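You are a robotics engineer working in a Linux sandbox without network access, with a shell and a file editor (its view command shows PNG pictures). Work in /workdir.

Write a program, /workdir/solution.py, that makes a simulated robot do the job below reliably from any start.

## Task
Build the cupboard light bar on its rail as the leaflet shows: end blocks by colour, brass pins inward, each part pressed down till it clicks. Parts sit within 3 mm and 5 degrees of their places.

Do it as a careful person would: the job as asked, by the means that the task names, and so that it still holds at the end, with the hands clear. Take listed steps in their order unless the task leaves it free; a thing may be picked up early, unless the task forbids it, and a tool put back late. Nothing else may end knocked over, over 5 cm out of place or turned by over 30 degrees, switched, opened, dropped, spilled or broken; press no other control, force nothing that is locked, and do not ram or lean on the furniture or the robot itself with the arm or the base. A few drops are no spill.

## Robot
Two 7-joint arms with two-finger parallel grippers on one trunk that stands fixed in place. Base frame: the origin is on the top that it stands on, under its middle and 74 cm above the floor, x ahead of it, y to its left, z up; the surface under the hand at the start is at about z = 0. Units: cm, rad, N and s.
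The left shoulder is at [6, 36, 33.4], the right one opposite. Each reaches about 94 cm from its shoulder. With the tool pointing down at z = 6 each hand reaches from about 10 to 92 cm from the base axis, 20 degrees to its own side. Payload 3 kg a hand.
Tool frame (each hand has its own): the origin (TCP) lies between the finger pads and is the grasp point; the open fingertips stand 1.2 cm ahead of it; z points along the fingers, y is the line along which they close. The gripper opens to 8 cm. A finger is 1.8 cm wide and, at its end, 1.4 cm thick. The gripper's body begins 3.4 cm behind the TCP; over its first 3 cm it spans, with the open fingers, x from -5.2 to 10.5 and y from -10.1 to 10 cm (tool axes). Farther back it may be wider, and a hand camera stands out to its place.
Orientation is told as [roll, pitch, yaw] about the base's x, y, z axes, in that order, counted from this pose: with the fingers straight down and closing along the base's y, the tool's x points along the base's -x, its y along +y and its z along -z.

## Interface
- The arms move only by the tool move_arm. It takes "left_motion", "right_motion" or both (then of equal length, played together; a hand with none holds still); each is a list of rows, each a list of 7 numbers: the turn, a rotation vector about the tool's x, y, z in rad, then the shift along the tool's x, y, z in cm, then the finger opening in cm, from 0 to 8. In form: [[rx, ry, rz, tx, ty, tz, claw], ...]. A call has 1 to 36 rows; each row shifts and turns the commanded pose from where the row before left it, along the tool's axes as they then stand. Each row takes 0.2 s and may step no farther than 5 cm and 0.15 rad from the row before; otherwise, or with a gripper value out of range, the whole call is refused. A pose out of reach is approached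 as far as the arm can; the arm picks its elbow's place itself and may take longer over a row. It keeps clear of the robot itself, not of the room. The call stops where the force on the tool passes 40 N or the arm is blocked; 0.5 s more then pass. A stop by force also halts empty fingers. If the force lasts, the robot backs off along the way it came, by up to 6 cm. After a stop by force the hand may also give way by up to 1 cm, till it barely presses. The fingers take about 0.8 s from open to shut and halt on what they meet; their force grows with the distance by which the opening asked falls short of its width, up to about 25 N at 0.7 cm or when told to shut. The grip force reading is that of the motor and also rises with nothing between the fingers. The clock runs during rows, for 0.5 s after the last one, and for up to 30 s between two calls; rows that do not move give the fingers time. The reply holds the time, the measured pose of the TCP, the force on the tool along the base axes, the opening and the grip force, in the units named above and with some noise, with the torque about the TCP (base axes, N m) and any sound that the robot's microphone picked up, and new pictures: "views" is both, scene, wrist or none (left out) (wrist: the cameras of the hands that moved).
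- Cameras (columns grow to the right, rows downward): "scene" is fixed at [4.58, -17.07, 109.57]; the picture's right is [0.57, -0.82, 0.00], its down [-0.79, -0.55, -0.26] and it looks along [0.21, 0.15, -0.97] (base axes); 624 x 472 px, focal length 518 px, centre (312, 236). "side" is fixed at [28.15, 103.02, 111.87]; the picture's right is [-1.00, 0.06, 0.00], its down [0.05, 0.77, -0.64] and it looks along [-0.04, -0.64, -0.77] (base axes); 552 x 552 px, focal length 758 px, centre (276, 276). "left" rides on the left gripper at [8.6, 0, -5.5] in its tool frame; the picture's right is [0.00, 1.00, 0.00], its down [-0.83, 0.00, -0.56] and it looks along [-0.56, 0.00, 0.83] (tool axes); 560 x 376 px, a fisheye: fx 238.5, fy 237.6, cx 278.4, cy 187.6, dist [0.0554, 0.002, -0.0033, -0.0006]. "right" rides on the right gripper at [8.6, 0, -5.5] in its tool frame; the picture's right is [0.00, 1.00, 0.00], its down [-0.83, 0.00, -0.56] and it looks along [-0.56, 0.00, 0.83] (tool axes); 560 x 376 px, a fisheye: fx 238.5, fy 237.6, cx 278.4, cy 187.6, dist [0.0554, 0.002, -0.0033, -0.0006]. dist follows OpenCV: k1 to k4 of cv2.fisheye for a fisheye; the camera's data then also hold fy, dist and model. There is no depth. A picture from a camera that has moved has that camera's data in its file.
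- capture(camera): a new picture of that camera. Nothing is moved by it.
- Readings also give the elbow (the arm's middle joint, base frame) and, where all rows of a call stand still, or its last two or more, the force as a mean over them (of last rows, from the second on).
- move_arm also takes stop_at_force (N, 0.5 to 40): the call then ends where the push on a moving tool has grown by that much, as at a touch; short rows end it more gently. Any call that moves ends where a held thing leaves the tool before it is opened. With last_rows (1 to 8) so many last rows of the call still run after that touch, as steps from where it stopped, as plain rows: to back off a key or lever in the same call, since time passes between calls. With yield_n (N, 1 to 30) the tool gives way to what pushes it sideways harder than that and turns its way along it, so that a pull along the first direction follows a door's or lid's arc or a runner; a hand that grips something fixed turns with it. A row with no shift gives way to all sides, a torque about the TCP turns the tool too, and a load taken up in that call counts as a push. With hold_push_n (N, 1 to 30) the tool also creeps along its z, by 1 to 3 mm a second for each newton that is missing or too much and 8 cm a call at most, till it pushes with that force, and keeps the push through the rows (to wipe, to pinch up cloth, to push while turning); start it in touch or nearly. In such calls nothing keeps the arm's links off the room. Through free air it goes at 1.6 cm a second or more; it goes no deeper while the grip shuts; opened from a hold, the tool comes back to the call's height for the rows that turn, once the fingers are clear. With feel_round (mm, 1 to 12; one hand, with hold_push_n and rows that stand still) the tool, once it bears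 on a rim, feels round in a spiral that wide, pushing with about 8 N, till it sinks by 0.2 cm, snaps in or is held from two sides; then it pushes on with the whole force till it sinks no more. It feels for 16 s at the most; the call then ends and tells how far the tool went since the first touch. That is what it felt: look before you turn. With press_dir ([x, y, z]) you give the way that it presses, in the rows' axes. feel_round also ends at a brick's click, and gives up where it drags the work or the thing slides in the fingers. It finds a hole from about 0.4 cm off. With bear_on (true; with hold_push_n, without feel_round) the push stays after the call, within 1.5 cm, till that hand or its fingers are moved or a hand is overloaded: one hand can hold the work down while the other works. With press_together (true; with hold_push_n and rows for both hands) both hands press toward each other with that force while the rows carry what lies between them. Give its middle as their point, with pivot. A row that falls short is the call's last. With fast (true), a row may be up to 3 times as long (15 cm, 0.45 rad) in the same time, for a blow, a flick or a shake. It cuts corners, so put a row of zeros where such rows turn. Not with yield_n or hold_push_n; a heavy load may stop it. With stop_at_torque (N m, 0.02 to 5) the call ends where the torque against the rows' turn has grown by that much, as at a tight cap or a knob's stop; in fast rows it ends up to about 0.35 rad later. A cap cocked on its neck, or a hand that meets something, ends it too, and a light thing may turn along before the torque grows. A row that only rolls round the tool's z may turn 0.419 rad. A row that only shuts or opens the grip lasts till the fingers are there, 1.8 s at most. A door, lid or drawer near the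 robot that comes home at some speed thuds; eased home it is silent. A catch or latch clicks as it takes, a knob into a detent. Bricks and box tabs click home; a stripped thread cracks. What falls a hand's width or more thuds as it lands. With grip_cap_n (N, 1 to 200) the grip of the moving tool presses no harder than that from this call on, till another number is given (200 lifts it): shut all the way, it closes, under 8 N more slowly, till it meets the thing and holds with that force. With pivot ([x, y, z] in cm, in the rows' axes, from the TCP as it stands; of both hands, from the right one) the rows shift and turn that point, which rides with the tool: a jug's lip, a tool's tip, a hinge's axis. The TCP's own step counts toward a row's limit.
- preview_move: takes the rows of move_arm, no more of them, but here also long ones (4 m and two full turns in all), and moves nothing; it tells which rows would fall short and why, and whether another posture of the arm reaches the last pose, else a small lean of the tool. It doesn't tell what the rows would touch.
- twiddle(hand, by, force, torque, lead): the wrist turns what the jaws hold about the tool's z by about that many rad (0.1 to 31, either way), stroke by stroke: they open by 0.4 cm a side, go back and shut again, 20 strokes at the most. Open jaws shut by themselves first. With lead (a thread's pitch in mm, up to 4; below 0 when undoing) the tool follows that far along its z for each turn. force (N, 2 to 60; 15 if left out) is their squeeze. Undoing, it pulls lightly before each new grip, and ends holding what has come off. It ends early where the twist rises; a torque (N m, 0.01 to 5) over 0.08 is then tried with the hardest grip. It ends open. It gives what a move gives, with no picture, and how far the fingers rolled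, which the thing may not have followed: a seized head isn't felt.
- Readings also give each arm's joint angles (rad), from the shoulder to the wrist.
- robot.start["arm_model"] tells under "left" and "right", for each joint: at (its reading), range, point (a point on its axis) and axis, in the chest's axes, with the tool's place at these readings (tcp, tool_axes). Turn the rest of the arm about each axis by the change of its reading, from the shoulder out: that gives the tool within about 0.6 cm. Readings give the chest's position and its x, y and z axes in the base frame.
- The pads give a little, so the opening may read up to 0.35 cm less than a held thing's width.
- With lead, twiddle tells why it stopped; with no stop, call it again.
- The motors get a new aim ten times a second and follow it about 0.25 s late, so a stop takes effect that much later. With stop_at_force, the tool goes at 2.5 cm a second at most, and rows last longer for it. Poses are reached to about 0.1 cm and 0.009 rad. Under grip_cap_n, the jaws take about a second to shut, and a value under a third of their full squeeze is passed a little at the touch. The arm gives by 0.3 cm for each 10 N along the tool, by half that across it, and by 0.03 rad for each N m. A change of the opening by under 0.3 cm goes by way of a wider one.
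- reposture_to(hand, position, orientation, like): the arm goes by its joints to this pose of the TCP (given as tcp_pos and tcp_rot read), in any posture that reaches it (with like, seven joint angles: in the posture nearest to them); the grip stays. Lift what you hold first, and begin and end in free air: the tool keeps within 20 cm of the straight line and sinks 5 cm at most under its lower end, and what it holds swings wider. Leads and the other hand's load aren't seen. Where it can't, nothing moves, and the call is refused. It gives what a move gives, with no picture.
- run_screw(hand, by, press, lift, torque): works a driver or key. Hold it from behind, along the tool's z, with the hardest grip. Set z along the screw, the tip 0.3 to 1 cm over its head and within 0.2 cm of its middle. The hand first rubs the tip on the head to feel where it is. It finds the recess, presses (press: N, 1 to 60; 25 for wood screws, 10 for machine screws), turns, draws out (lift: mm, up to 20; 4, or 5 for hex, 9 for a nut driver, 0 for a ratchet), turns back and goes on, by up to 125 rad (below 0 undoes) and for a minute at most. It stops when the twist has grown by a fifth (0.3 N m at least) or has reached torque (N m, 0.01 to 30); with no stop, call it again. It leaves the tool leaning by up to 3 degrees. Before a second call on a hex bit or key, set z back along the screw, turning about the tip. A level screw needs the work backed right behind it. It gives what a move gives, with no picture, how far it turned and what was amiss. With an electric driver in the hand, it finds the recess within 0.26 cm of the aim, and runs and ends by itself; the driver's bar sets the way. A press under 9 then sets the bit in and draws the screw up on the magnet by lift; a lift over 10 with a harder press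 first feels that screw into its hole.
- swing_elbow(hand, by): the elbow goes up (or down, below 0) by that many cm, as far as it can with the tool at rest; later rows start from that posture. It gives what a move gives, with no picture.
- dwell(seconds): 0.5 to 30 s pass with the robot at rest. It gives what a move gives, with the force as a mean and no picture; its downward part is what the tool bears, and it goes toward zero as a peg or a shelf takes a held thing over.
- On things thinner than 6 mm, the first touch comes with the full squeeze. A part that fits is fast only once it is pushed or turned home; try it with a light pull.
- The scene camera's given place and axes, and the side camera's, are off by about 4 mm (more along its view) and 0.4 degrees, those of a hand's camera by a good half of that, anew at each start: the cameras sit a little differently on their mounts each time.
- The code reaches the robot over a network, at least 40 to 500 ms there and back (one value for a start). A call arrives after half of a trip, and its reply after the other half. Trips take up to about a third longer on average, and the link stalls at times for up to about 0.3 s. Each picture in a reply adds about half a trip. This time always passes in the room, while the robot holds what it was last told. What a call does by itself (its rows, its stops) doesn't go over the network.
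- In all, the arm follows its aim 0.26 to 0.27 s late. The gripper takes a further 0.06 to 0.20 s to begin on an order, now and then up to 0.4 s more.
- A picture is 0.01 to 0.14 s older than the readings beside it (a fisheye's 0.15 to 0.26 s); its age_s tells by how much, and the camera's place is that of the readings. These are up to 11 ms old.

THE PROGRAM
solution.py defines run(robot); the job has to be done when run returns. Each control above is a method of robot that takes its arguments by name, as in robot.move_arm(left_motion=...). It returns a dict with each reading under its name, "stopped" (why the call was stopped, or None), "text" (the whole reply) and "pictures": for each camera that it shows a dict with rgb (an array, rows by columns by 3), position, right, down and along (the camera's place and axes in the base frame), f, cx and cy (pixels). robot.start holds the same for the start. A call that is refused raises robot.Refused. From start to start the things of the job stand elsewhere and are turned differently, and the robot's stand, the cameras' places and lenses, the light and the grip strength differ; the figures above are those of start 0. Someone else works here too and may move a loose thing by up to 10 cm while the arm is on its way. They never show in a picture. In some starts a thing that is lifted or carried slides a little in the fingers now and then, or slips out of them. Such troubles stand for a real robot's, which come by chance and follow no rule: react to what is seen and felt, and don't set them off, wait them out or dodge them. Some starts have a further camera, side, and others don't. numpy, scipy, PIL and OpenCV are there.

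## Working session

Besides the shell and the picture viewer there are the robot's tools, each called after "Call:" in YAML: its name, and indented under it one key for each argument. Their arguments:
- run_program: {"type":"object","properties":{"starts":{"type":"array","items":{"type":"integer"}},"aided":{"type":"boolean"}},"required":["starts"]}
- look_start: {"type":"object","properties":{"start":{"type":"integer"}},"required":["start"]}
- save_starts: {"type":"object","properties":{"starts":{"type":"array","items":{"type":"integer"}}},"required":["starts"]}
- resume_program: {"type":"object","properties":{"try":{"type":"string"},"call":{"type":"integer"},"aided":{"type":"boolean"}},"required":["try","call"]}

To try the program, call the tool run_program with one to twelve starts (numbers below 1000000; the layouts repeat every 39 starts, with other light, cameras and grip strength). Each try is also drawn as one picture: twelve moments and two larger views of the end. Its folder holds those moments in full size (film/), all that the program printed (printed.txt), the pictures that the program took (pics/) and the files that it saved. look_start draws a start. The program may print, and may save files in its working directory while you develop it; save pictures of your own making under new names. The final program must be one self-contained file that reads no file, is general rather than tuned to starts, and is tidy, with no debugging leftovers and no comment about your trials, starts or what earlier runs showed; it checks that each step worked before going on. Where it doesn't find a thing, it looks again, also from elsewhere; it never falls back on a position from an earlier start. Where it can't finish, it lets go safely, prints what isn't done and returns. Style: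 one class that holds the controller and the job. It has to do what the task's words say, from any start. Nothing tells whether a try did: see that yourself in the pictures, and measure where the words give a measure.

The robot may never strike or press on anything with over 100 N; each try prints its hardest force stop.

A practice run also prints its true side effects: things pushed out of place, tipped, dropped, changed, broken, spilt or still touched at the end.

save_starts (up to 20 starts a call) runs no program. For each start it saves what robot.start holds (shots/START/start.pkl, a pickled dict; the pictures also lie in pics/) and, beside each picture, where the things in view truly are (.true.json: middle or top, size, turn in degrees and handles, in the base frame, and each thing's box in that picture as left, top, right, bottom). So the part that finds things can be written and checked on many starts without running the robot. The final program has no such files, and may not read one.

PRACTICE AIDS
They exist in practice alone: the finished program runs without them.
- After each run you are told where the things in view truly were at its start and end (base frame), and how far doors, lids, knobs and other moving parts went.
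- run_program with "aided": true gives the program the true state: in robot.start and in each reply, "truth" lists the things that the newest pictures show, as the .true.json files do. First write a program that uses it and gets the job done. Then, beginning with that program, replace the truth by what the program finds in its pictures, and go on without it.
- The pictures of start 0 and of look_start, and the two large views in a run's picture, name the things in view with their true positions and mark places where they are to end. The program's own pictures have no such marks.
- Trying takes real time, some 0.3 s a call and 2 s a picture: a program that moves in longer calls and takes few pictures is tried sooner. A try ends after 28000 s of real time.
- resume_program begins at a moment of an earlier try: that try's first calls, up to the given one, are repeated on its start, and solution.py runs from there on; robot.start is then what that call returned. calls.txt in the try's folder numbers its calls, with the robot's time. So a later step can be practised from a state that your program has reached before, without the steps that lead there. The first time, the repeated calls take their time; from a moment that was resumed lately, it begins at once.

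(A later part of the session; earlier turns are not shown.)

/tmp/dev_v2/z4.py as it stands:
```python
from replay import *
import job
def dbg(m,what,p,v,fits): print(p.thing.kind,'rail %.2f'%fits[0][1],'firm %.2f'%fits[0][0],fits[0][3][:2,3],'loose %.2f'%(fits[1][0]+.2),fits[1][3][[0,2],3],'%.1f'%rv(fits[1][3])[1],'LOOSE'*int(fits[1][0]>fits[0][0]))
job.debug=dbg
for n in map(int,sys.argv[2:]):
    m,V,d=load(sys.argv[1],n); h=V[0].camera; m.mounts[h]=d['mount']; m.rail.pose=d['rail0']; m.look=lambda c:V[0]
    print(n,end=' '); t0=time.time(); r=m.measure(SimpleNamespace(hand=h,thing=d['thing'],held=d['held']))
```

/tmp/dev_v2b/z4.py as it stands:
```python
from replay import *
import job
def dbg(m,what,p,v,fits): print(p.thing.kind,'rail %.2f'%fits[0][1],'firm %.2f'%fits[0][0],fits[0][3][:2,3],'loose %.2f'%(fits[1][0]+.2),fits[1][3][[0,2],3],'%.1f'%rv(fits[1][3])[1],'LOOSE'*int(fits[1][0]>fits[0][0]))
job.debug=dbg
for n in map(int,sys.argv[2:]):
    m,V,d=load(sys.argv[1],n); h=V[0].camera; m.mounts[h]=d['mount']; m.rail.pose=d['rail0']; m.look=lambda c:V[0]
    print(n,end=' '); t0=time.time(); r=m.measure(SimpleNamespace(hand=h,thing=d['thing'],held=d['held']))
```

```bash
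cd /workdir/dev; cat sight.py | tail -n +271; cat show.sh replay.py tplan.py; ls ../runs | tail -20
```

```text
    def tinted(self, kind, view):
        """The view with a single colour class, that of a kind of part; it counts less where a known thing may be its cause."""
        image = cv2.morphologyEx(np.clip(view.colours @ np.float32(LOOKS[kind]), 0, 1), cv2.MORPH_CLOSE, np.ones((7, 7)))
        known = np.zeros_like(image)
        for thing in self.things():
            if thing.kind in (kind, 'rail') or {kind, thing.kind} == {'lamp', 'cover'}:
                rings = self.project(view, apply(thing.pose, outline(thing.kind))).reshape(-1, 4, 2)
                for piece in np.hstack([rings[1:], rings[:-1]]):
                    cv2.fillConvexPoly(known, cv2.convexHull(piece.astype(np.int32)), 1)
        return SimpleNamespace(**{**vars(view), 'colours': np.dstack([image * (1 - 0.35 * known), view.free])})

    def colour_boxes(self, kind, views, spot, reach):
        """Poses near a spot, in any attitude, in which all views show a part's box filled with its colour; best first."""
        step, half = 0.3, np.multiply(SIZE[kind], (1, 1, 0.5))
        across = np.arange(-reach - half[0], reach + half[0], step)
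        grid = np.dstack(np.meshgrid(spot[0] + across, spot[1] + across, indexing='ij'))
        cells = np.stack([np.dstack([grid, np.full(grid.shape[:2], z)]) for z in np.arange(step / 2, 8, step)], 2)
        views = [self.tinted(kind, view) for view in views]
        volume = np.dstack([self.top_view(views, grid, z)[..., 0] for z in cells[0, 0, :, 2]]) ** 2
        for thing in self.things():
            volume[self.box_gap(thing, cells) < 0] = 0
        lattice = np.array(list(product(np.linspace(-1, 1, int(half[0]) + 2), (-1, 0, 1), (-1, 0, 1))))
        lattice = lattice[abs(lattice).max(1) == 1]
        chance = volume.ravel() ** 3 * (abs(cells[..., :2] - spot[:2]).max(-1) < reach).ravel() + 1e-9
        centres = self.random.choice(cells.reshape(-1, 3), 3000, p=chance / chance.sum())
        boxes = pose(*centres.T, *self.random.uniform(-1, 1, (3, 3000)) * ((np.pi,), (1.6 if half[0] < 4 else 0.5,), (np.pi,)))
        for spread in np.geomspace(1, 0.1, 12):
            inside, around = (ndimage.map_coordinates(volume, np.moveaxis(apply(boxes, lattice * (half + margin)) - cells[0, 0, 0], -1, 0) / step, order=1).mean(1)
                              for margin in (-0.2, 0.5))
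            order = np.argsort(0.5 * around - inside)
            kept = order[:1]
            while len(kept) < 12:
                alike = abs(abs(np.linalg.inv(boxes[kept[-1]]) @ boxes[order])[:, :3] - np.eye(4)[:3]) @ (1, 1, 1, 0.4)
                order = order[alike.max(1) > 0.6]
                kept = np.r_[kept, order[:1] if len(order) else kept[:1]]
            best = boxes[kept]
            jitter = self.random.normal(size=(6, 100, 1)) * spread * np.array([0.6, 0.6, 0.6, 0.5, 0.8 / half[0], 0.8 / half[0]])[:, None, None]
            boxes = np.concatenate([best, (best @ pose(*jitter)).reshape(-1, 4, 4)])
        return best

    def find_tumbled(self, kind, views, spot):
        """The pose of the part of this kind that lies near the spot in whatever attitude; None if there is none."""
        centre, parts, mounts = pose(z=SIZE[kind][2] / 2), [], self.mounts
        rolls = pose(roll=np.arange(4) * np.pi / 2)
        boxes = (self.colour_boxes(kind, views, spot, 4)[:, None] @ rolls).reshape(-1, 4, 4)
        for _ in range(3):
            for box in boxes:
                parts.append(SimpleNamespace(kind=kind, pose=box @ np.linalg.inv(centre)))
                self.fit(parts[-1:], views, (0.6, 0.4, 0.2, 0.15), [FREE])
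            best = max(parts, key=lambda part: part.evidence)
            self.mounts, parts = dict(mounts), [best]
            self.fit(parts, views, (0.2, 0.15), [FREE], HANDS, 0.15)
            jitter = pose(*self.random.normal(size=(6, 4, 1)) * np.array([0.5, 0.3, 0.4, 0.4, 0.08, 0.08])[:, None, None] * [[0], [1], [1], [1]])
            boxes = (best.pose @ centre @ jitter @ rolls).reshape(-1, 4, 4)
        self.find_pin(best, views)
        self.mounts = mounts
        debug(self, 'tumbled', views, best, spot)
        return (flattened(best.pose) if lies_flat(best) else best.pose) if best.support > 0.55 else None

    def things(self, but=None):
        """All that is known to lie on the table or to sit on the rail."""
        for part in self.seated:
            part.pose = self.rail.pose @ part.place
        return [thing for thing in self.loose + [self.rail] + self.seated if thing is not but]

    def model(self, thing):
        """Edges and boxes of a thing; the rail's include the parts that sit on it."""
        edges, boxes = self.shapes[thing.kind]
        for part in self.seated if thing.kind == 'rail' else ():
            more, solids = self.shapes[part.kind]
            more = more.copy()
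            more[:, :3] = apply(part.place, more[:, :3])
            more[:, 3:12] = (more[:, 3:12].reshape(-1, 3) @ part.place[:3, :3].T).reshape(-1, 9)
            edges, boxes = np.vstack([edges, more]), boxes + list(np.sort(apply(part.place, np.array(solids)), 1))
        return edges, boxes

    def edges(self, view, frame, edges, solids, reach):
        """Finds a model's edges in a picture: points, the pixel miss across each, its gradient in space, a weight,
        and whether it is on the outline."""
        camera = self.camera_frame(view)
        points = apply(frame, edges[:, :3])
        toward = (camera[:3, 3] - points) @ frame[:3, :3]
        distance = np.linalg.norm(toward, axis=1)
        first, second = (edges[:, 6:9] * toward).sum(1) > 0, (edges[:, 9:12] * toward).sum(1) > 0
        outline = np.where(edges[:, 15] == PRINT, first, first != second)
        pixels = self.project(view, points)
        keep = (outline | first & (edges[:, 15] == CREASE)) & (self.sample(view.free, pixels[None])[0] > 0.99)
        keep &= (pixels > 4).all(1) & (pixels < np.subtract(view.free.shape[::-1], 5)).all(1) & (distance < view.focal[0] / 3)
        keep[keep] = ~hidden(camera[:3, 3], points[keep], solids)
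        if keep.sum() < 4:
            return None
        edges, points, pixels, distance, first, outline = (a[keep] for a in (edges, points, pixels, distance, first, outline))
        slope = np.stack([self.project(view, points + 0.01 * axis) - pixels for axis in np.eye(3)], -1) / 0.01
        along = np.einsum('nij,nj->ni', slope, edges[:, 3:6] @ frame[:3, :3].T)
        along /= np.linalg.norm(along, axis=1, keepdims=True) + 1e-9
        across = along[:, ::-1] * (1, -1)
        inward = -np.where(first[:, None], edges[:, 9:12], edges[:, 6:9]) @ frame[:3, :3].T
        across *= np.sign(np.einsum('ni,nij,nj->n', across, slope, inward) + 1e-12)[:, None]
        span = np.clip(reach * view.focal[0] / distance, 1.6, 16)[:, None]
        offsets = np.arange(-np.ceil(span.max()) - 2, np.ceil(span.max()) + 2.1, 0.5)
        line = pixels[:, None] + offsets[:, None] * across[:, None]
        profile = np.mean([self.sample(view.rgb, line + shift * along[:, None]) for shift in (-1, 0, 1)], 0)
        change = ndimage.gaussian_filter1d(profile, 1.3, axis=1, order=1, mode='nearest') * 2
        tint = edges[:, None, 12:15] * outline[:, None, None]
        strength = np.where(tint.any(2), (change * tint).sum(2), np.linalg.norm(change, axis=2))
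        peak = (strength == ndimage.maximum_filter1d(strength, 3)) & (abs(offsets) <= span) & (strength > 2)
        score = peak * strength * np.exp(-(offsets / span) ** 2)
        index = np.clip(score.argmax(1), 1, len(offsets) - 2)
        before, middle, after = (strength[np.arange(len(index)), index + k] for k in (-1, 0, 1))
        miss = offsets[index] + np.clip(0.25 * (before - after) / np.minimum(before - 2 * middle + after, -1e-6), -0.5, 0.5)
        weight = peak.any(1) * ramp(middle, 0, 12) * np.where(outline, 1, 0.6)
        return points, miss, np.einsum('ni,nij->nj', across, slope), weight, outline & (edges[:, 15] != PRINT)

    def fit(self, things, views, reaches=(0.6, 0.3, 0.15, 0.1), freedom=None, calibrate=(), doubt=1.0):
        """Moves things (and the named cameras' mounts) till their edges match the pictures, and sets their support.
        Each has a seventh unknown: by how many pixels blur and rounded edges make it look smaller."""
        models = [self.model(thing) for thing in things]
        origins = [thing.pose for thing in things] + [self.mounts[camera] for camera in calibrate]
        prior = np.array(list(freedom or [FLAT] * len(things)) + [doubt * np.array(MOUNT)] * len(calibrate))
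        prior = np.diag((0.5 / np.c_[prior, np.full(len(prior), SHRINK)].ravel()) ** 2)
        state = np.zeros((len(origins), 7))
        for reach in reaches:
            solids = [(thing.pose, boxes) for thing, (_, boxes) in zip(things, models)]
            parts = [(np.zeros((0, state.size)), [], [], [])]
            for view, (index, thing) in product(views, enumerate(things)):
                found = self.edges(view, thing.pose, models[index][0], solids if len(things) < 4 else solids[index:index + 1], reach)
                if found:
                    points, miss, gradient, weight, outline = found
                    rows = np.zeros((len(points), *state.shape))
                    rows[:, index, 6] = outline
                    movers = [(index, thing.pose, 1)]
                    if view.camera in calibrate:
                        movers.append((len(things) + calibrate.index(view.camera), self.camera_frame(view), -1))
                    for slot, frame, sign in movers:
                        rows[:, slot, :6] = sign * np.hstack([gradient @ frame[:3, :3], np.cross(points - frame[:3, 3], gradient) @ frame[:3, :3]])
                    parts.append((rows.reshape(len(points), -1), miss, weight, np.full(len(points), index)))
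            rows, miss, weight, owner = (np.concatenate(column) for column in zip(*parts))
            left = miss
            for scale in (3, 1.5, 1, 0.7, 0.5)[0 if reach > 0.2 else 1:]:
                weighted = rows.T * weight ** 2 / (1 + (left / scale) ** 2)
                change = np.linalg.solve(weighted @ rows + prior, weighted @ miss - prior @ state.ravel())
                left = miss - rows @ change
            state[:, :6] += change.reshape(state.shape)[:, :6]
            moved = [origin @ pose(*shift[:6]) for origin, shift in zip(origins, state)]
            self.mounts.update(zip(calibrate, moved[len(things):]))
            for thing, frame in zip(things, moved):
                thing.pose = frame
        for index, thing in enumerate(things):
            own = owner == index
            hits = ((abs(left) < 0.8) & (weight > 0.15))[own].sum()
            thing.support, thing.evidence = hits / max(own.sum(), 20), hits - own.sum() / 2

    def find_rail(self, views):
        """The rail, known by its red and its blue end; None if these views don't show it."""
        step = 0.4
        grid = np.dstack(np.meshgrid(np.arange(0, 70, step), np.arange(-90, 120, step), indexing='ij'))
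        top = self.top_view(views, grid, 0.6)
        ends = []
        for colour in (RED, BLUE):
            image = cv2.GaussianBlur(top[..., colour], (0, 0), 1.2 / step)
            peaks = (image > 0.2) & (image == ndimage.maximum_filter(image, 9))
            ends.append(grid[peaks][np.argsort(-image[peaks])[:6]])
        rails = []
        for red, blue in product(*ends):
            if abs(np.linalg.norm(blue - red) - 45.3) < 2:
                rails.append(SimpleNamespace(kind='rail', pose=pose(*(red + blue) / 2, yaw=np.arctan2(*(blue - red)[::-1]))))
                self.fit(rails[-1:], views, (1.0, 0.6, 0.3))
        return max((rail for rail in rails if rail.support > 0.3), key=lambda rail: rail.support, default=None)

    def table_seen(self, views, points):
        """For each point, whether some view sees the bare table through it."""
        seen = np.zeros(len(points), bool)
        for view in views:
            open_ = np.flatnonzero(~seen & (points[:, 2] < view.frame[2, 3] - 3))
            pixels = np.rint(self.project(view, points[open_])).astype(int)
            table = np.pad(cv2.erode(view.colours[..., TABLE], np.ones((2, 2))) > 0.6, 1)
            seen[open_] = table[tuple(np.clip(pixels[:, ::-1] + 1, 0, np.subtract(table.shape, 1)).T)]
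        return seen

    def find_wall(self, views):
        """The wall stands where the table that is seen ends."""
        grid = np.stack(np.meshgrid(np.arange(0, 100, 0.5), np.arange(-60, 100, 1.), [0.], indexing='ij'), -1)
        counts = self.table_seen(views, grid.reshape(-1, 3)).reshape(grid.shape[:2]).sum(1)
        self.wall = 0.5 * np.argmax(np.r_[np.ones(90), counts[90:] >= 6, 0] == 0)

    def map_room(self, views, parts):
        """Carves away all space through which the table was seen; what is left, but for rail and parts, may be occupied."""
        self.corner = np.array([0, self.rail.pose[1, 3] - 70, CELL])
        shape = (int(self.wall / CELL) + 4, int(140 / CELL), int(CLUTTER_HEIGHT / CELL))
        cells = self.corner + CELL * np.moveaxis(np.indices(shape, np.float32), 0, -1)
        ground = cells[:, :, 0]
        allowed = (self.body_gap(ground) > 3) & (ground[..., 0] > 3)
        for thing, level in product([self.rail] + parts, (0, 3, 6)):
            allowed &= self.box_gap(thing, cells[:, :, level]) > 1.3
        solid = np.zeros(shape, bool)
        for level in range(shape[2]):
            solid[allowed, level] = ~self.table_seen(views, cells[allowed, level])
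            solid[..., level] = ndimage.binary_opening(solid[..., level], np.ones((2, 2)))
            allowed = solid[..., level].copy()
            if level % 3:
                allowed[1:] |= solid[:-1, :, level]
        self.add_leaflet(solid, cells)
        self.field = (ndimage.distance_transform_edt(~solid) * CELL - CELL / 2).astype(np.float32)

    def add_leaflet(self, solid, cells):
        """No view carves the space above the leaning leaflet, so it is put in as a slope from its long straight foot."""
        x, y, ground = cells[:, 0, 0, 0], cells[0, :, 0, 1], solid[..., 0]
        deep = ndimage.uniform_filter1d(ground.astype(float), int(7 / CELL), axis=0, origin=-int(3.5 / CELL))
        deep = ground & (deep > 0.75) & (x > self.rail.pose[0, 3] + 5)[:, None]
        front = x[deep.argmax(0)]
        rows = deep.any(0) & (front < self.wall - 10) & (abs(y - self.rail.pose[1, 3]) < 36)
        lines = np.array(list(product(np.arange(-0.3, 0.3, 0.01), np.arange(20, 70, 0.5))))
        hits = rows & (abs(lines[:, :1] * (y - y.mean()) + lines[:, 1:] - front) < 0.6)
        rows = hits[hits.sum(1).argmax()]
        if rows.sum() * CELL > 25:
            depth = cells[..., 0] - np.polyval(np.polyfit(y[rows], front[rows], 1), cells[..., 1])
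            aside = abs(cells[..., 1] - np.median(y[rows]))
            under = cells[..., 2] < LEAFLET_SLOPE * (depth + 0.6)
            solid &= under | (aside > 25) | (depth < -1)
            solid |= under & (aside < 20) & (cells[..., 2] < CLUTTER_HEIGHT - 1)

    def box_gap(self, thing, points):
        length, width, height = SIZE[thing.kind]
        height = height if thing.kind in ('rail', 'link') else 2.3
        local = (points - thing.pose[:3, 3]) @ thing.pose[:3, :3] - (0, 0, height / 2)
        outside = abs(local) - (length, width, height / 2)
        return np.linalg.norm(np.maximum(outside, 0), axis=-1) + np.minimum(outside.max(-1), 0)
#!/bin/bash
# brief log of a run: show.sh 032 [start]
for d in /workdir/runs/$1_start${2:-*}; do echo "== $(basename $d): $(tail -1 $d/printed.txt | cut -c1-150)"; grep -v "^  pre \|^  meas \|heard snap\|^  before\|press 12 .*CLICK\|SEATED [a-z ]* [0-9]* $\|MOUNT .*cost [0-9]\.[0-9] " $d/log.txt | cut -c1-${W:-170}; done
import sys,time,pickle,glob,copy; sys.path.insert(0,'/workdir/dev')
from job import *; import util
from tclose import draw
np.set_printoptions(suppress=True,precision=2,linewidth=170)
def rv(T): return np.degrees(Rotation.from_matrix(T[:3,:3]).as_rotvec())
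def load(run,n=None):
    f=run if n is None else glob.glob(f'/workdir/runs/{run}/{n:03d}_*.pkl')[0]
    d=pickle.load(open(f,'rb')); m=Job(SimpleNamespace(start=d['start'])); vars(m).update(d['state']); V=[]
    for v in d['views']:
        m.reply=v['read']; V.append(m.view_of(v['cam'],dict(v['pic'],rgb=cv2.imdecode(v['pic']['rgb'],1))))
    m.aim={h:m.tool(h) for h in HANDS}
    return m,V,d
if __name__=='__main__':
    ims=[]
    for a in sys.argv[2:]:
        m,V,d=load(sys.argv[1],int(a)); t=d['thing']
        S=4; im=draw(m,V[0],[m.rail,t] if t is not m.rail else [t],S); c=(m.project(V[0],t.pose[None,:3,3])[0]*S).astype(int)
        ims.append(np.pad(im,((400,400),(400,400),(0,0)))[c[1]+400-260:c[1]+400+260,c[0]+400-230:c[0]+400+230])
    util.sheet(ims,4,'a.png')
"""Plans whole jobs on saved surveys, without the robot."""
import os,pickle,sys,time,glob
from replay import *
def prepared(n):
    fs=sorted(glob.glob(f'/workdir/runs/*_start{n}/001_survey.pkl'))
    fs=[f for f in fs if int(f.split('/')[3][:3])<15]
    f=f'/tmp/prep{n}.pkl'
    if fs:
        d=pickle.load(open(fs[-1],'rb')); m=Job(SimpleNamespace(start=d['start']))
        if not os.path.exists(f) or os.path.getmtime(f)<os.path.getmtime(fs[-1]):
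            m,V,d=load(fs[-1]); m.map_room(V,m.loose)
            pickle.dump({k:getattr(m,k) for k in('rail','loose','wall','field','corner')},open(f,'wb'))
    else:
        d=util.survey(n); m=Job(SimpleNamespace(start=d['start']))
    vars(m).update(pickle.load(open(f,'rb'))); m.reply=d['views'][0]['read']; m.aim={h:m.tool(h) for h in HANDS}
    for p in m.loose: vars(p).update(refusals=[],detours=[],doubts=0)
    return m
def show(p,t0):
    g=np.linalg.inv(p.thing.pose)@p.pick@DOWN
    print('  ',('MOUNT','LAY','SLIDE')[p.purpose],p.thing.kind,p.thing.pose[:2,3].round(0),'->',(p.drop@p.held)[:2,3].round(0),'' if lies_flat(p.thing) else 'up %s -> %s'%(p.thing.pose[2,:3],(p.drop@p.held)[2,:3]),p.hand,'cost %.1f'%p.cost,'grip',g[:3,3].round(1),lean_of(p.pick)[:2].round(2),lean_of(p.drop)[:2].round(2),'q',p.posture.round(1),'%.1fs'%(time.time()-t0))
def go(m,p,Q):
    h=p.hand; m.opening[h]=p.opening
    if m.busy not in(None,h) and not m.way(m.busy,Q[m.busy],m.arms[m.busy].rest): print('   NO WAY to park',m.busy,Q[m.busy])
    for o in HANDS:
        if o!=h: Q[o]=m.arms[o].rest
    w=m.way(h,Q[h],p.posture)
    if not w: print('   NO WAY',h,Q[h],p.posture); return False
    Q[h]=m.follow(h,p.posture[None],np.array([p.pick,*p.route,p.drop,raised(p.drop,3),raised(p.drop,5.5)]))[0][0,-1]; m.busy=h
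    return True
if __name__=='__main__':
  for n in map(int,sys.argv[1:]):
    m=prepared(n); print(n,len(m.loose),'rail cost',m.rail_cost(m.rail.pose[None])); Q={h:m.arms[h].rest for h in HANDS}; T0=time.time()
    m.rail_goal=m.better_rail_pose()
    def carry_out(plans):
        p=next((p for p in islice(plans,8) if go(m,p,Q)),None); require(p,'no way')
        if p.purpose!=MOUNTING or p.cost>10: show(p,t0)
        if p.purpose==MOUNTING: m.count_seated(p.thing,m.nearest_place(p.thing.kind,p.drop@p.held))
        else: getattr(p.thing,'detours',[]).append(p.thing.pose); p.thing.pose=flattened(p.drop@p.held)
    m.carry_out=carry_out; m.look_round=lambda s:False
    for _ in range(30):
        if not m.missing(): break
        t0=time.time()
        try: m.next_step()
        except RuntimeError as e:
            k=m.missing()[0]; print('  CANNOT',e,k,[x.pose[:2,3].round(1) for x in m.loose if x.kind==k]); break
    print('  %.0f s'%(time.time()-T0),m.missing(),flush=True)
018_start7
018_start8
019_start2
020_start2
021_start2
022_start2
023_start2
024_start2
025_start2
026_start2
027_start2
028_start2
028_start7
029_start21
030_start21
031_start21
032_start14
032_start16
032_start5
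032_start8
```

```bash
cd /workdir/dev; cat z4.py; cat sub.py; W=200 ./show.sh 032 5 | head -80; ls ../runs/032_start5 | head -100 | tr '\n' ' '
```

```text
from replay import *
for n in map(int,sys.argv[2:]):
    m,V,d=load(sys.argv[1],n); h=V[0].camera; tool=m.tool(h); print(n,end=' ')
    part=SimpleNamespace(kind=d['thing'].kind)
    for z0,fr,reach in ((0,HELD_ANYHOW,.8),(0,HELD_ANYHOW,.3),(-.35,HELD_ANYHOW,.3),(-.7,HELD_ANYHOW,.3)):
        m.mounts[h]=d['mount']; m.rail.pose=d['rail0']; part.pose=raised(tool@d['held'],z0)
        m.fit([m.rail],V,(.8,.4),[RAIL_KNOWN]); m.fit([m.rail,part],V,(reach,reach*.7,.15,.1),[RAIL_KNOWN,fr],(h,),.3)
        s=np.linalg.inv(tool@d['held'])@part.pose
        print('| %.2f'%part.support,s[:3,3],'%4.1f'%rv(s)[1],end=' ')
    print()
def sub(f,*pairs):
    s=open(f).read()
    for a,b in pairs:
        assert s.count(a)==1,(f,a,s.count(a)); s=s.replace(a,b)
    open(f,'w').write(s)
== 032_start5: The light bar is built.
76 survey #1 views 14 loose 15 lost 0 seated 0 wall 75.5 rail [28.53  5.45] -90.0 sup 0.74 goal False cpu 43
  128 SETBACK the lamp is not in the hand right (array([28.53, -9.48,  5.97]), 0.01)
  129 REPLY ['stopped in row 1 (right hand): the held thing left the tool; the commanded pose is now the measured one']
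  251 tumbled #3 lamp views 4 spot [27.95 -9.45  2.6 ] middle [27.8  -9.32  1.64] up [-0.   -0.35  0.94] yaw 90 sup 0.98 ev 328
251 survey #4 views 14 loose 15 lost 0 seated 0 wall 75.0 rail [28.52  5.44] -90.0 sup 0.73 goal False cpu 90
251 LAY lamp [28.  -9.3] -> [20.  -8.6  0.1] up [-0.   -0.35  0.94] -> [-0.   -0.06  1.  ] left cost 10.2 grip [-0.  -0.   1.4] [0.  0.3] [0. 0.] q [ 1.5  0.4 -0.3  2.4 -0.6  0.3  0.1]
  371 it found no way there; nothing moved
  428 tumbled #6 lamp views 4 spot [19.89 -8.41  0.75] middle [19.93 -8.48  0.66] up [-0.   -0.02  1.  ] yaw 90 sup 0.99 ev 333
428 survey #7 views 14 loose 15 lost 0 seated 0 wall 75.0 rail [28.63  5.43] -89.9 sup 0.75 goal False cpu 136
  661 looked round #23 [ 19.01 -21.82] 6
661 LAY sensor block [ 19.  -21.8] -> [ 36.  -14.6   0. ]  left cost 9.5 grip [-0. -0.  2.] [-0.2  0. ] [-0.2  0. ] q [ 0.9  0.6  0.4  2.1 -0.1  0.5 -1.2]
  press 12 [-0.05  0.06  0.7 ]  [-0.6, 0.0, 1.4]
  791 REPLY ['the right tool went since the first touch: [-0.07, -0.1, -0.56]', 'heard: snap', 'stopped in row 3 (right hand): it sank and bears again, or is held from two sides; the commanded pose is
  press feel [ 0.06 -0.    0.09] CLICK [-0.3, -1.7, 0.6]
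  915 looked round #37 [36.08 40.31] 12
915 SLIDE link [36.1 40.3] -> [43.5 37.2  0. ]  left cost 15.1 grip [0.2 0.2 2.9] [0.5 0. ] [0.5 0. ] q [ 0.2  0.  -0.2  2.9 -0.9  0.6 -0.5]
1012 survey #39 views 14 loose 6 lost 0 seated 9 wall 75.0 rail [28.56  5.17] -90.1 sup 0.80 goal False cpu 227
1079 SLIDE link [11.3 25. ] -> [17.  19.4  0. ]  right cost 29.7 grip [-0.  -0.4  2.8] [0.93 0.  ] [0.93 0.  ] q [1.3 0.5 0.1 2.1 2.2 0.5 0.4]
  1089 SETBACK the link is not where it was right (array([11.45, 24.64,  8.33]), 0.02)
1159 survey #44 views 14 loose 5 lost 0 seated 10 wall 75.0 rail [28.63  5.05] -90.2 sup 0.80 goal False cpu 255
1159 SLIDE link [11.3 25. ] -> [16.9 19.3  0. ]  left cost 29.8 grip [-0.  -0.4  2.8] [0.93 0.  ] [0.93 0.  ] q [ 1.1  0.1 -0.   2.9 -0.   1.1 -0. ]
  1191 SETBACK the link is not where it was left (array([11.48, 24.6 ,  8.39]), 0.03)
  1283 NO WAY left [-0.518, -0.822, -0.005, 2.22, -0.005, 1.738, -0.525] [-0.294, 1.398, 2.438, 2.955, -0.654, 1.889, -3.032]
  1294 tumbled #46 link views 2 spot [11.25 25.02  0.99] middle [11.24 25.05  0.61] up [0.01 0.08 1.  ] yaw 21 sup 0.99 ev 79
1294 survey #47 views 14 loose 5 lost 0 seated 10 wall 75.0 rail [28.62  5.06] -90.2 sup 0.80 goal False cpu 290
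1294 SLIDE link [11.2 25.1] -> [18.6 22.   0. ]  left cost 36.1 grip [-0.  -0.4  2.8] [0.93 0.  ] [0.93 0.  ] q [ 1.2  0.1 -0.   2.9 -0.   1.1 -0. ]
  1311 SETBACK the link is not where it was left (array([11.39, 24.72,  8.34]), 0.02)
1380 survey #49 views 14 loose 5 lost 0 seated 10 wall 75.0 rail [28.63  5.06] -90.2 sup 0.80 goal False cpu 315
1380 SLIDE link [11.3 25. ] -> [17.  19.3  0. ]  right cost 34.4 grip [-0.  -0.1  2.9] [-0.68  0.  ] [-0.68  0.  ] q [ 0.7  0.7  0.6  2.3 -0.5 -0.2 -0.4]
1494 survey #51 views 14 loose 5 lost 0 seated 10 wall 75.0 rail [28.64  5.06] -90.2 sup 0.80 goal False cpu 346
1494 LAY link [16.7 19.7] -> [36.  15.1  0. ]  right cost 7.7 grip [-0. -0.  2.] [-0.2  0. ] [-0.2  0. ] q [ 1.2  0.5  0.1  2.3  0.2  0.3 -0.8]
  press 12 [-0.07  0.04  0.02]  [0.5, -0.6, 0.6]
  press 12 [0.02 0.   1.19]  [-0.4, -0.8, 1.2]
  press 12 [-0.05  0.04 -0.03]  [0.3, 0.5, 1.6]
  press 12 [0.03 0.02 0.24]  [-0.5, -1.2, 1.6]
  press 12 [0.04 0.09 1.22]  [-0.2, 0.5, -0.2]
  press 12 [-0.01 -0.09  1.6 ]  [-0.3, 0.5, -0.3]
  1888 tumbled #67 cover views 4 spot [57.57 -8.53  1.43] middle [56.68 -3.33  5.05] up [-0.87 -0.48  0.05] yaw -180 sup 0.40 ev -58
  1911 tumbled #68 cover views 4 spot [51.04 -4.32  4.02] middle [51.43 -6.87  1.24] up [-0.    0.13  0.99] yaw 90 sup 0.44 ev -23
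1911 survey #69 views 14 loose 4 lost 0 seated 11 wall 75.0 rail [28.6  5.2] -90.3 sup 0.81 goal False cpu 411
  press 12 [-0.05  0.    1.26]  [-0.4, -0.4, 0.2]
  press 12 [-0.03 -0.03 -0.  ]  [0.1, 0.2, 1.2]
  press 12 [0.02 0.06 0.01]  [-0.5, 0.5, 1.5]
  press 12 [-0.07  0.06  0.  ]  [-0.1, 0.3, 1.6]
  2108 looked round #83 [45.66 -0.52] 18
  2149 looked round #84 [56.01 33.  ] 24
2149 LAY cover [45.7 -0.5] -> [36.  -0.7  0. ]  left cost 3.8 grip [ 0.  -0.   2.2] [0. 0.] [-0.  0.] q [ 0.7  0.4  0.   2.3 -0.   0.5  0.6]
2239 LAY cover [56. 33.] -> [36.  19.2  0. ]  left cost 6.9 grip [0.  0.  2.2] [0. 0.] [-0.  0.] q [-0.2  0.4  0.2  2.4 -0.2  0.4 -1.4]
001_survey.pkl 002_pre.pkl 003_tumb.pkl 004_survey.pkl 005_pre.pkl 006_tumb.pkl 007_survey.pkl 008_pre.pkl 009_meas.pkl 010_meas.pkl 011_pre.pkl 012_meas.pkl 013_meas.pkl 014_pre.pkl 015_meas.pkl 016_meas.pkl 017_pre.pkl 018_meas.pkl 019_meas.pkl 020_pre.pkl 021_meas.pkl 022_meas.pkl 023_round.pkl 024_pre.pkl 025_pre.pkl 026_meas.pkl 027_meas.pkl 028_pre.pkl 029_meas.pkl 030_meas.pkl 031_pre.pkl 032_meas.pkl 033_meas.pkl 034_pre.pkl 035_meas.pkl 036_meas.pkl 037_round.pkl 038_pre.pkl 039_survey.pkl 040_pre.pkl 041_meas.pkl 042_meas.pkl 043_pre.pkl 044_survey.pkl 045_pre.pkl 046_tumb.pkl 047_survey.pkl 048_pre.pkl 049_survey.pkl 050_pre.pkl 051_survey.pkl 052_pre.pkl 053_pre.pkl 054_meas.pkl 055_meas.pkl 056_pre.pkl 057_meas.pkl 058_meas.pkl 059_meas.pkl 060_meas.pkl 061_meas.pkl 062_meas.pkl 063_meas.pkl 064_meas.pkl 065_meas.pkl 066_meas.pkl 067_tumb.pkl 068_tumb.pkl 069_survey.pkl 070_pre.pkl 071_meas.pkl 072_meas.pkl 073_meas.pkl 074_meas.pkl 075_meas.pkl 076_meas.pkl 077_meas.pkl 078_meas.pkl 079_meas.pkl 080_pre.pkl 081_meas.pkl 082_meas.pkl 083_round.pkl 084_round.pkl 085_pre.pkl 086_pre.pkl 087_meas.pkl 088_meas.pkl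 089_pre.pkl 090_pre.pkl 091_meas.pkl 092_meas.pkl calls.txt film film.png log.txt pics printed.txt solution.py 
```

```bash
cd /workdir/dev; W=230 ./show.sh 032 16; W=230 ./show.sh 032 14
```

```text
== 032_start16: Not done: a link is not mounted; a cover is not mounted; a cover is not mounted; a cover is not mounted; a cover is not mounted.
67 survey #1 views 13 loose 15 lost 0 seated 0 wall 74.5 rail [20.46  5.09] 87.6 sup 0.72 goal True cpu 39
67 SLIDE rail [20.5  5.1] -> [22.5  2.1  0. ]  right cost 0.5 grip [0.  0.  1.4] [0. 0.] [ 0. -0.] q [ 1.2  0.2 -0.   2.6  0.   0.3 -0.3]
180 survey #3 views 14 loose 15 lost 0 seated 0 wall 74.5 rail [22.42  2.07] 87.7 sup 0.74 goal False cpu 76
  248 SETBACK the lamp is not where it was right (array([ 34.3 , -13.69,   7.3 ]), 3.62)
329 survey #8 views 14 loose 14 lost 0 seated 1 wall 74.5 rail [22.43  2.08] 87.7 sup 0.75 goal False cpu 108
  press 12 [-0.03 -0.02  0.46]  [-0.1, -0.8, 1.4]
  382 REPLY ['the right tool went since the first touch: [-0.02, -0.03, -0.42]', 'heard: snap', 'stopped in row 3 (right hand): it sank and bears again, or is held from two sides; the commanded pose is now the measured one']
  press feel [-0.06 -0.01  0.01] CLICK [-0.5, -0.9, 1.9]
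  452 looked round #15 [37.31 39.27] 6
452 LAY lamp [37.3 40.8] -> [ 30.  -11.9   0. ]  left cost 12.0 grip [-3.  -0.   1.8] [0. 0.] [0. 0.] q [ 1.6  0.5 -1.3  2.9  1.2  0.5  0.7]
  553 looked round #20 [47.23 21.46] 12
553 LAY power block [47.2 21.5] -> [ 30.  -13.8   0. ]  left cost 4.7 grip [ 0.  -0.   1.8] [0. 0.] [-0.  0.] q [ 0.3  0.2 -0.   2.6 -0.   0.3  0.3]
  press 12 [-0.01 -0.02  0.51]  [-0.9, 0.8, 0.1]
  722 REPLY ['the right tool went since the first touch: [-0.01, -0.05, -0.07]', 'heard: snap', 'stopped in row 3 (right hand): it sank and bears again, or is held from two sides; the commanded pose is now the measured one']
  press feel [-0.08  0.02  0.04] CLICK [-1.0, -1.5, 2.4]
725 MOUNT link [ 41.6 -24.6] -> [22.  -7.6  1.9]  left cost 10.2 grip [ 0. -0.  2.] [0.25 0.  ] [0.25 0.  ] q [ 1.2  0.8 -0.1  1.7 -0.2  0.6 -1.8]
  777 it found no way there; nothing moved
  790 looked round #37 [17.33 34.01] 17
  821 looked round #38 [59.88 34.36] 23
821 SLIDE link [59.9 34.4] -> [51.9 34.4  0. ]  left cost 39.2 grip [ 0.6 -0.4  2.8] [-0.38  0.  ] [-0.38  0.  ] q [ 0.1  0.4 -0.1  2.3  1.1  0.3 -1.7]
911 survey #40 views 14 loose 6 lost 0 seated 9 wall 74.5 rail [22.48  2.37] 87.5 sup 0.81 goal False cpu 208
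911 LAY link [52.4 34.4] -> [30.  14.4  0. ]  left cost 8.4 grip [0.  0.  1.8] [0. 0.] [0. 0.] q [ 0.7  0.4 -0.6  2.5  0.5  0.4 -0.7]
1004 SLIDE link [17.3 34. ] -> [21.2 30.1  0. ]  right cost 45.1 grip [ 1.  -0.3  2.8] [0.93 0.  ] [0.93 0.  ] q [1.2 0.8 0.1 1.7 1.4 0.7 0.9]
  1004 it found no way there; nothing moved
  1004 plan fails
1004 SLIDE link [17.3 34. ] -> [21.2 30.1  0. ]  left cost 46.7 grip [ 1.  -0.3  2.8] [0.93 0.  ] [0.93 0.  ] q [-1.2  1.   1.3  2.9 -1.   1.7  0.6]
  1011 it found no way there; nothing moved
  1016 plan fails
1016 SLIDE link [17.3 34. ] -> [21.2 30.1  0. ]  left cost 51.3 grip [ 1.1 -0.1  2.8] [1. 0.] [1. 0.] q [ 0.5  0.1 -0.   2.9 -0.3  1.1 -0. ]
  1020 plan fails
  1020 SETBACK there is no way to the next part left (array([18.36, 33.84, 22.  ]), 3.61)
1081 survey #45 views 14 loose 5 lost 0 seated 10 wall 74.5 rail [22.46  2.34] 87.6 sup 0.82 goal False cpu 244
1081 SLIDE link [17.3 34. ] -> [20.3 34.   0. ]  right cost 52.8 grip [ 1.  -0.3  2.8] [0.93 0.  ] [0.93 0.  ] q [1.2 0.8 0.1 1.7 1.4 0.7 0.9]
  1109 plan fails
1109 SLIDE link [17.3 34. ] -> [20.3 34.   0. ]  left cost 60.4 grip [ 1.  -0.3  2.8] [0.93 0.  ] [0.93 0.  ] q [-1.2  1.   1.3  2.9 -1.   1.7  0.6]
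  1115 it found no way there; nothing moved
  1121 plan fails
  1121 SETBACK there is no way to the next part left (array([18.28, 33.75, 36.07]), 8.01)
1179 survey #46 views 14 loose 5 lost 0 seated 10 wall 74.5 rail [22.46  2.33] 87.6 sup 0.82 goal False cpu 276
1179 SLIDE link [17.3 34. ] -> [20.3 34.   0. ]  right cost 59.1 grip [ 1.  -0.3  2.8] [0.93 0.  ] [0.93 0.  ] q [1.2 0.8 0.1 1.7 1.4 0.7 0.9]
  1211 plan fails
  1211 SETBACK there is no way to the next part right (array([18.28, 33.66, 44.99]), 7.93)
1274 survey #47 views 14 loose 5 lost 0 seated 10 wall 74.5 rail [22.46  2.33] 87.6 sup 0.81 goal False cpu 304
1274 SLIDE link [17.3 34. ] -> [20.3 34.   0. ]  right cost 65.2 grip [ 1.  -0.3  2.8] [ 0.93 -0.  ] [ 0.93 -0.  ] q [1.2 0.8 0.1 1.7 1.4 0.7 0.9]
  1302 plan fails
1302 SLIDE link [17.3 34. ] -> [20.3 34.   0. ]  left cost 66.9 grip [ 1.  -0.3  2.8] [ 0.93 -0.  ] [ 0.93 -0.  ] q [-1.2  1.   1.3  2.9 -1.   1.7  0.6]
  1307 it found no way there; nothing moved
  1313 plan fails
  1313 SETBACK there is no way to the next part left (array([18.39, 33.58, 36.07]), 8.01)
== 032_start14: Not done: a link is not mounted; a cover is not mounted; a cover is not mounted; a cover is not mounted; a cover is not mounted.
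70 survey #1 views 14 loose 15 lost 0 seated 0 wall 75.0 rail [29.27 18.51] -89.4 sup 0.75 goal False cpu 36
192 SLIDE lamp [18.1 35.1] -> [18.1 32.1 -0. ]  left cost 38.1 grip [ 0.1 -1.1  2.8] [0.93 0.  ] [0.93 0.  ] q [0.1 0.1 0.  2.9 0.  1.1 0. ]
274 survey #12 views 14 loose 12 lost 0 seated 3 wall 74.5 rail [29.28 18.41] -89.4 sup 0.83 goal False cpu 79
274 SLIDE lamp [18.1 34. ] -> [18.1 26.  -0. ]  right cost 37.6 grip [ 0.  -0.4  2.8] [0.93 0.  ] [0.93 0.  ] q [ 1.2  0.9 -0.   1.4  1.1  1.2  0.9]
382 survey #14 views 14 loose 12 lost 0 seated 3 wall 74.5 rail [29.27 18.4 ] -89.4 sup 0.85 goal False cpu 110
382 SLIDE lamp [18.  26.3] -> [21.1 18.9 -0. ]  right cost 16.2 grip [0.3 0.3 2.8] [-0.38  0.  ] [-0.38  0.  ] q [ 1.1  0.6  0.3  2.1  0.4  0.2 -1.1]
489 survey #16 views 14 loose 12 lost 0 seated 3 wall 74.5 rail [29.28 18.42] -89.4 sup 0.85 goal False cpu 139
  press 12 [-0.08 -0.06  0.81]  [0.9, 0.3, 0.0]
  689 REPLY ['the left tool went since the first touch: [0.0, 0.08, -0.6]', 'heard: snap', 'stopped in row 3 (left hand): it sank and bears again, or is held from two sides; the commanded pose is now the measured one']
  press feel [-0.14 -0.07  0.17] CLICK [-0.4, 0.8, 1.0]
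  press 12 [ 0.04 -0.04  0.54]  [-0.2, 0.6, 0.9]
  726 REPLY ['the left tool went since the first touch: [-0.06, 0.03, -0.52]', 'heard: snap', 'stopped in row 3 (left hand): it sank and bears again, or is held from two sides; the commanded pose is now the measured one']
  press feel [-0.02 -0.09  0.03] CLICK [-1.8, 1.2, 2.3]
729 MOUNT link [ 16.6 -12. ] -> [29.2 28.2  1.9]  left cost 11.9 grip [0. 0. 2.] [-0.2  0. ] [-0.2 -0. ] q [ 1.1  0.3  0.2  2.4  0.4  0.3 -1.6]
  801 looked round #38 [20.89 47.53] 6
801 LAY link [20.9 47.5] -> [36.  40.2  0. ]  left cost 42.1 grip [0.2 0.3 2. ] [-0.2   0.15] [-0.2   0.15] q [-0.1  0.2 -0.   2.9  2.4 -0.3 -0.9]
  801 NO WAY left [-0.941, -1.203, -0.084, 2.955, 0.236, 1.545, -2.037] [-0.107, 0.183, -0.018, 2.864, 2.412, -0.309, -0.918]
  801 plan fails
  801 SETBACK there is no way to the next part left (array([20.36, 48.43, 32.77]), 8.02)
866 survey #39 views 14 loose 5 lost 0 seated 10 wall 75.0 rail [29.29 18.23] -89.3 sup 0.83 goal False cpu 195
866 LAY link [20.9 47.5] -> [36.  40.2  0. ]  left cost 48.8 grip [0.2 0.3 2. ] [-0.2   0.15] [-0.2   0.15] q [-0.1  0.2 -0.   2.9  2.4 -0.3 -0.9]
  895 NO WAY left [-0.539, -0.82, 0.009, 2.22, 0.002, 1.742, -0.534] [-0.099, 0.182, -0.024, 2.866, 2.41, -0.308, -0.919]
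  895 plan fails
  895 SETBACK there is no way to the next part None None
951 survey #40 views 14 loose 5 lost 0 seated 10 wall 75.5 rail [29.29 18.23] -89.3 sup 0.82 goal False cpu 225
951 LAY link [20.9 47.5] -> [36.  40.2  0. ]  left cost 55.5 grip [0.2 0.3 2. ] [-0.2   0.15] [-0.2   0.15] q [-0.1  0.2 -0.   2.9  2.4 -0.3 -0.9]
  980 NO WAY left [-0.538, -0.819, 0.005, 2.217, 0.003, 1.744, -0.534] [-0.109, 0.183, -0.017, 2.864, 2.414, -0.31, -0.917]
  980 plan fails
  980 SETBACK there is no way to the next part None None
1038 survey #41 views 14 loose 5 lost 0 seated 10 wall 75.0 rail [29.29 18.23] -89.3 sup 0.82 goal False cpu 252
1038 LAY link [20.9 47.5] -> [36.  40.2  0. ]  left cost 62.4 grip [0.2 0.5 2. ] [-0.2   0.15] [-0.2   0.15] q [-0.2  0.2  0.   2.9  2.4 -0.3 -0.9]
  1065 NO WAY left [-0.541, -0.819, 0.007, 2.218, 0.005, 1.744, -0.536] [-0.162, 0.185, 0.021, 2.859, 2.405, -0.316, -0.905]
  1065 plan fails
  1065 SETBACK there is no way to the next part None None
```

```bash
cd /workdir/dev; grep "meas\|press\|MOUNT\|SEATED" ../runs/032_start5/log.txt | tail -62 | cut -c1-170; cat ../runs/032_start5/printed.txt
```

```text
  meas #35 rail 0.78 [-0.   -0.06] 0.02 | firm 0.82 [-0.07  0.04] | loose 0.80 [-0.26  0.02] 4.4  op 1.72
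  meas #36 rail 0.77 [ 0.01 -0.01] 0.03 | firm 0.89 [-0.07  0.04] | loose 0.95 [-0.29  0.1 ] 1.8  op 1.72
  press 12 [ 0.08 -0.05  0.01] CLICK [-0.8, -0.3, 0.9]
  877 SEATED link 9 
1012 MOUNT link [42.8 37.5] -> [28.6 25.2  1.9]  right cost 4.9 grip [ 0. -0.  2.] [-0.2  0. ] [-0.2  0. ] q [ 1.1  1.2 -0.   0.9 -0.   0.8  0. ]
  meas #41 rail 0.89 [-0.06 -0.08] -0.02 | firm 0.82 [0.07 0.05] | loose 0.93 [-0.24  0.19] 1.5  op 1.71
  meas #42 rail 0.88 [-0.03 -0.  ] -0.03 | firm 0.91 [0.12 0.04] | loose 0.93 [-0.16  0.18] 1.2  op 1.71
  press 12 [ 0.05  0.09 -0.04] CLICK [-0.9, -0.3, 1.9]
  1079 SEATED link 10 
1554 MOUNT link [36.  15.1] -> [28.7 15.1  1.9]  right cost 1.2 grip [-0.   0.   1.8] [0. 0.] [0. 0.] q [ 1.   0.5 -0.   2.1 -0.   0.6 -0.5]
  meas #54 rail 0.88 [-0.13 -0.06] 0.01 | firm 0.98 [-0.01  0.02] | loose 1.00 [-0.17  0.11] 2.4  op 1.7
  meas #55 rail 0.87 [ 0.01 -0.01] -0.05 | firm 0.89 [-0.03  0.01] | loose 0.89 [-0.19  0.21] -2.2  op 1.74
  press 12 [-0.06  0.02  0.01] CLICK [1.0, 1.5, 0.3]
  1591 SEATED link 11 
1591 MOUNT cover [44.  -9.5] -> [28.5  0.2  0.5]  right cost 1.7 grip [ 0.  -0.   2.2] [0. 0.] [ 0. -0.] q [ 0.6  0.3 -0.   2.5 -0.   0.4  0.4]
  meas #57 rail 0.93 [-0.09  0.04] -0.02 | firm 0.69 [-0.01 -0.01] | loose 0.72 [-0.03  0.01] 0.3  op 3.52
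  meas #58 rail 0.91 [ 0.   -0.02] -0.02 | firm 0.68 [-0.05  0.02] | loose 0.71 [-0.09  0.04] 0.0  op 3.52
  press 12 [-0.07  0.04  0.02]  [0.5, -0.6, 0.6]
  meas #59 rail 0.78 [ 0.01 -0.03] 0.02 | firm 0.39 [-0.3  -0.01] | loose 0.75 [-0.05 -0.4 ] 0.0 LOOSE op 3.51
  meas #60 rail 0.85 [-0.   -0.03] -0.04 | firm 0.47 [-0.34 -0.01] | loose 0.64 [ 0.02 -0.16] -3.5  op 3.51
  press 12 [0.02 0.   1.19]  [-0.4, -0.8, 1.2]
  meas #61 rail 0.82 [-0.04 -0.02] 0.06 | firm 0.46 [-0.36 -0.04] | loose 0.68 [-0.06 -0.43] 0.1 LOOSE op 3.51
  press 12 [-0.05  0.04 -0.03]  [0.3, 0.5, 1.6]
  meas #62 rail 0.90 [-0.09 -0.03] -0.07 | firm 0.62 [-0.18  0.01] | loose 0.83 [-0.03 -0.42] 0.4 LOOSE op 3.51
  meas #63 rail 0.94 [-0.02 -0.06] 0.01 | firm 0.43 [-0.34 -0.05] | loose 0.64 [-0.   -0.25] -2.2 LOOSE op 3.51
  press 12 [0.03 0.02 0.24]  [-0.5, -1.2, 1.6]
  meas #64 rail 0.76 [-0.03  0.1 ] 0.03 | firm 0.55 [-0.3   0.07] | loose 0.62 [ 0.1  -0.08] -4.7  op 3.51
  meas #65 rail 0.87 [-0.01 -0.07] -0.02 | firm 0.41 [-0.34 -0.03] | loose 0.59 [ 0.06 -0.11] -4.6  op 3.51
  press 12 [0.04 0.09 1.22]  [-0.2, 0.5, -0.2]
  meas #66 rail 0.79 [0.01 0.03] -0.09 | firm 0.57 [-0.35  0.08] | loose 0.71 [-0.02 -0.45] -0.2  op 3.51
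  press 12 [-0.01 -0.09  1.6 ]  [-0.3, 0.5, -0.3]
1911 MOUNT cover [43.8 -9.2] -> [28.6  0.2  0.5]  right cost 1.7 grip [ 0.  -0.   2.2] [0. 0.] [ 0. -0.] q [ 0.6  0.3 -0.   2.5 -0.   0.4  0.4]
  meas #71 rail 0.95 [-0.09 -0.02] -0.04 | firm 0.76 [-0.    0.01] | loose 0.69 [0.01 0.03] -0.5  op 3.56
  meas #72 rail 0.92 [-0.01  0.  ] -0.01 | firm 0.69 [0.   0.02] | loose 0.71 [-0.03  0.04] -0.1  op 3.56
  press 12 [-0.05  0.    1.26]  [-0.4, -0.4, 0.2]
  meas #73 rail 0.95 [ 0.02 -0.01] 0.04 | firm 0.75 [-0.02  0.03] | loose 0.75 [-0.   -0.02] -0.1  op 3.56
  press 12 [-0.03 -0.03 -0.  ]  [0.1, 0.2, 1.2]
  meas #74 rail 0.83 [-0.01  0.03] 0.01 | firm 0.71 [-0.03  0.02] | loose 0.72 [-0.02 -0.02] 0.1  op 3.56
  meas #75 rail 0.90 [-0.01 -0.02] 0.04 | firm 0.73 [-0.03  0.01] | loose 0.77 [-0.04  0.02] -0.1  op 3.56
  press 12 [0.02 0.06 0.01]  [-0.5, 0.5, 1.5]
  meas #76 rail 0.97 [ 0.01 -0.03] -0.13 | firm 0.77 [0.   0.01] | loose 0.77 [-0.01  0.02] 0.1  op 3.56
  meas #77 rail 0.94 [-0.  0.] 0.09 | firm 0.74 [-0.04 -0.  ] | loose 0.71 [-0.01  0.16] -2.1  op 3.56
  press 12 [-0.07  0.06  0.  ]  [-0.1, 0.3, 1.6]
  meas #78 rail 0.74 [0.01 0.09] -0.07 | firm 0.78 [-0.05  0.03] | loose 0.76 [-0.03 -0.03] 0.0  op 3.56
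  meas #79 rail 0.81 [-0.05  0.01] 0.00 | firm 0.69 [0.   0.02] | loose 0.69 [-0.01  0.02] -0.2  op 3.56
  press 12 [0.09 0.   0.01] CLICK [0.1, -0.6, 0.5]
  2041 SEATED cover 12 
2041 MOUNT cover [43.4 10.4] -> [28.7 10.3  0.5]  right cost 9.3 grip [-1.  -0.   2.4] [-0.2 -0. ] [-0.2 -0. ] q [ 0.8  0.5  0.1  2.2  0.1  0.3 -0.4]
  meas #81 rail 0.97 [ 0.04 -0.05] 0.02 | firm 0.80 [-0.01  0.04] | loose 0.76 [-0.03  0.02] 0.2  op 3.53
  meas #82 rail 0.78 [ 0.01 -0.01] 0.07 | firm 0.60 [-0.01  0.02] | loose 0.57 [-0.09  0.05] 0.3  op 3.53
  press 12 [ 0.01 -0.02 -0.  ] CLICK [0.2, 0.0, 0.1]
  2076 SEATED cover 13 
2202 MOUNT cover [36.  -0.7] -> [28.6  0.3  0.5]  left cost 0.7 grip [0.  0.  2.2] [0. 0.] [-0.  0.] q [ 0.9  0.3 -0.   2.5  0.   0.4 -0.7]
  meas #87 rail 0.94 [0.1  0.04] -0.07 | firm 0.69 [ 0.   -0.03] | loose 0.80 [-0.1  -0.15] 0.3  op 3.55
  meas #88 rail 0.91 [-0.03  0.  ] -0.04 | firm 0.79 [ 0.1  -0.03] | loose 0.70 [0.03 0.03] 1.3  op 3.55
  press 12 [-0. -0. -0.] CLICK [-0.8, 0.4, -0.6]
  2239 SEATED cover 14 
2277 MOUNT cover [36.  19.2] -> [28.7 20.2  0.5]  right cost 2.2 grip [0.  0.  2.2] [0. 0.] [ 0. -0.] q [ 1.1  0.6 -0.   1.9  0.   0.6 -0.5]
  meas #91 rail 0.89 [-0.04 -0.12] -0.08 | firm 0.63 [0.04 0.01] | loose 0.64 [ 0.05 -0.06] 0.3  op 3.53
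  meas #92 rail 0.88 [-0.01  0.04] 0.22 | firm 0.78 [-0.03 -0.  ] | loose 0.77 [-0.01 -0.03] 0.1  op 3.53
  press 12 [-0.02 -0.06  0.01] CLICK [-0.3, 0.0, 0.4]
  2320 SEATED cover 15 
Setback: the lamp is not in the hand.
Setback: the link is not where it was.
Setback: the link is not where it was.
Setback: the link is not where it was.
The cover did not click in at 5 cm along the rail.
The cover did not click in at -5 cm along the rail.
The cover did not click in at -15 cm along the rail.
The cover did not click in at 15 cm along the rail.
The cover did not click in at 5 cm along the rail.
The cover did not click in at -5 cm along the rail.
The cover did not click in at -15 cm along the rail.
The light bar is built.
```

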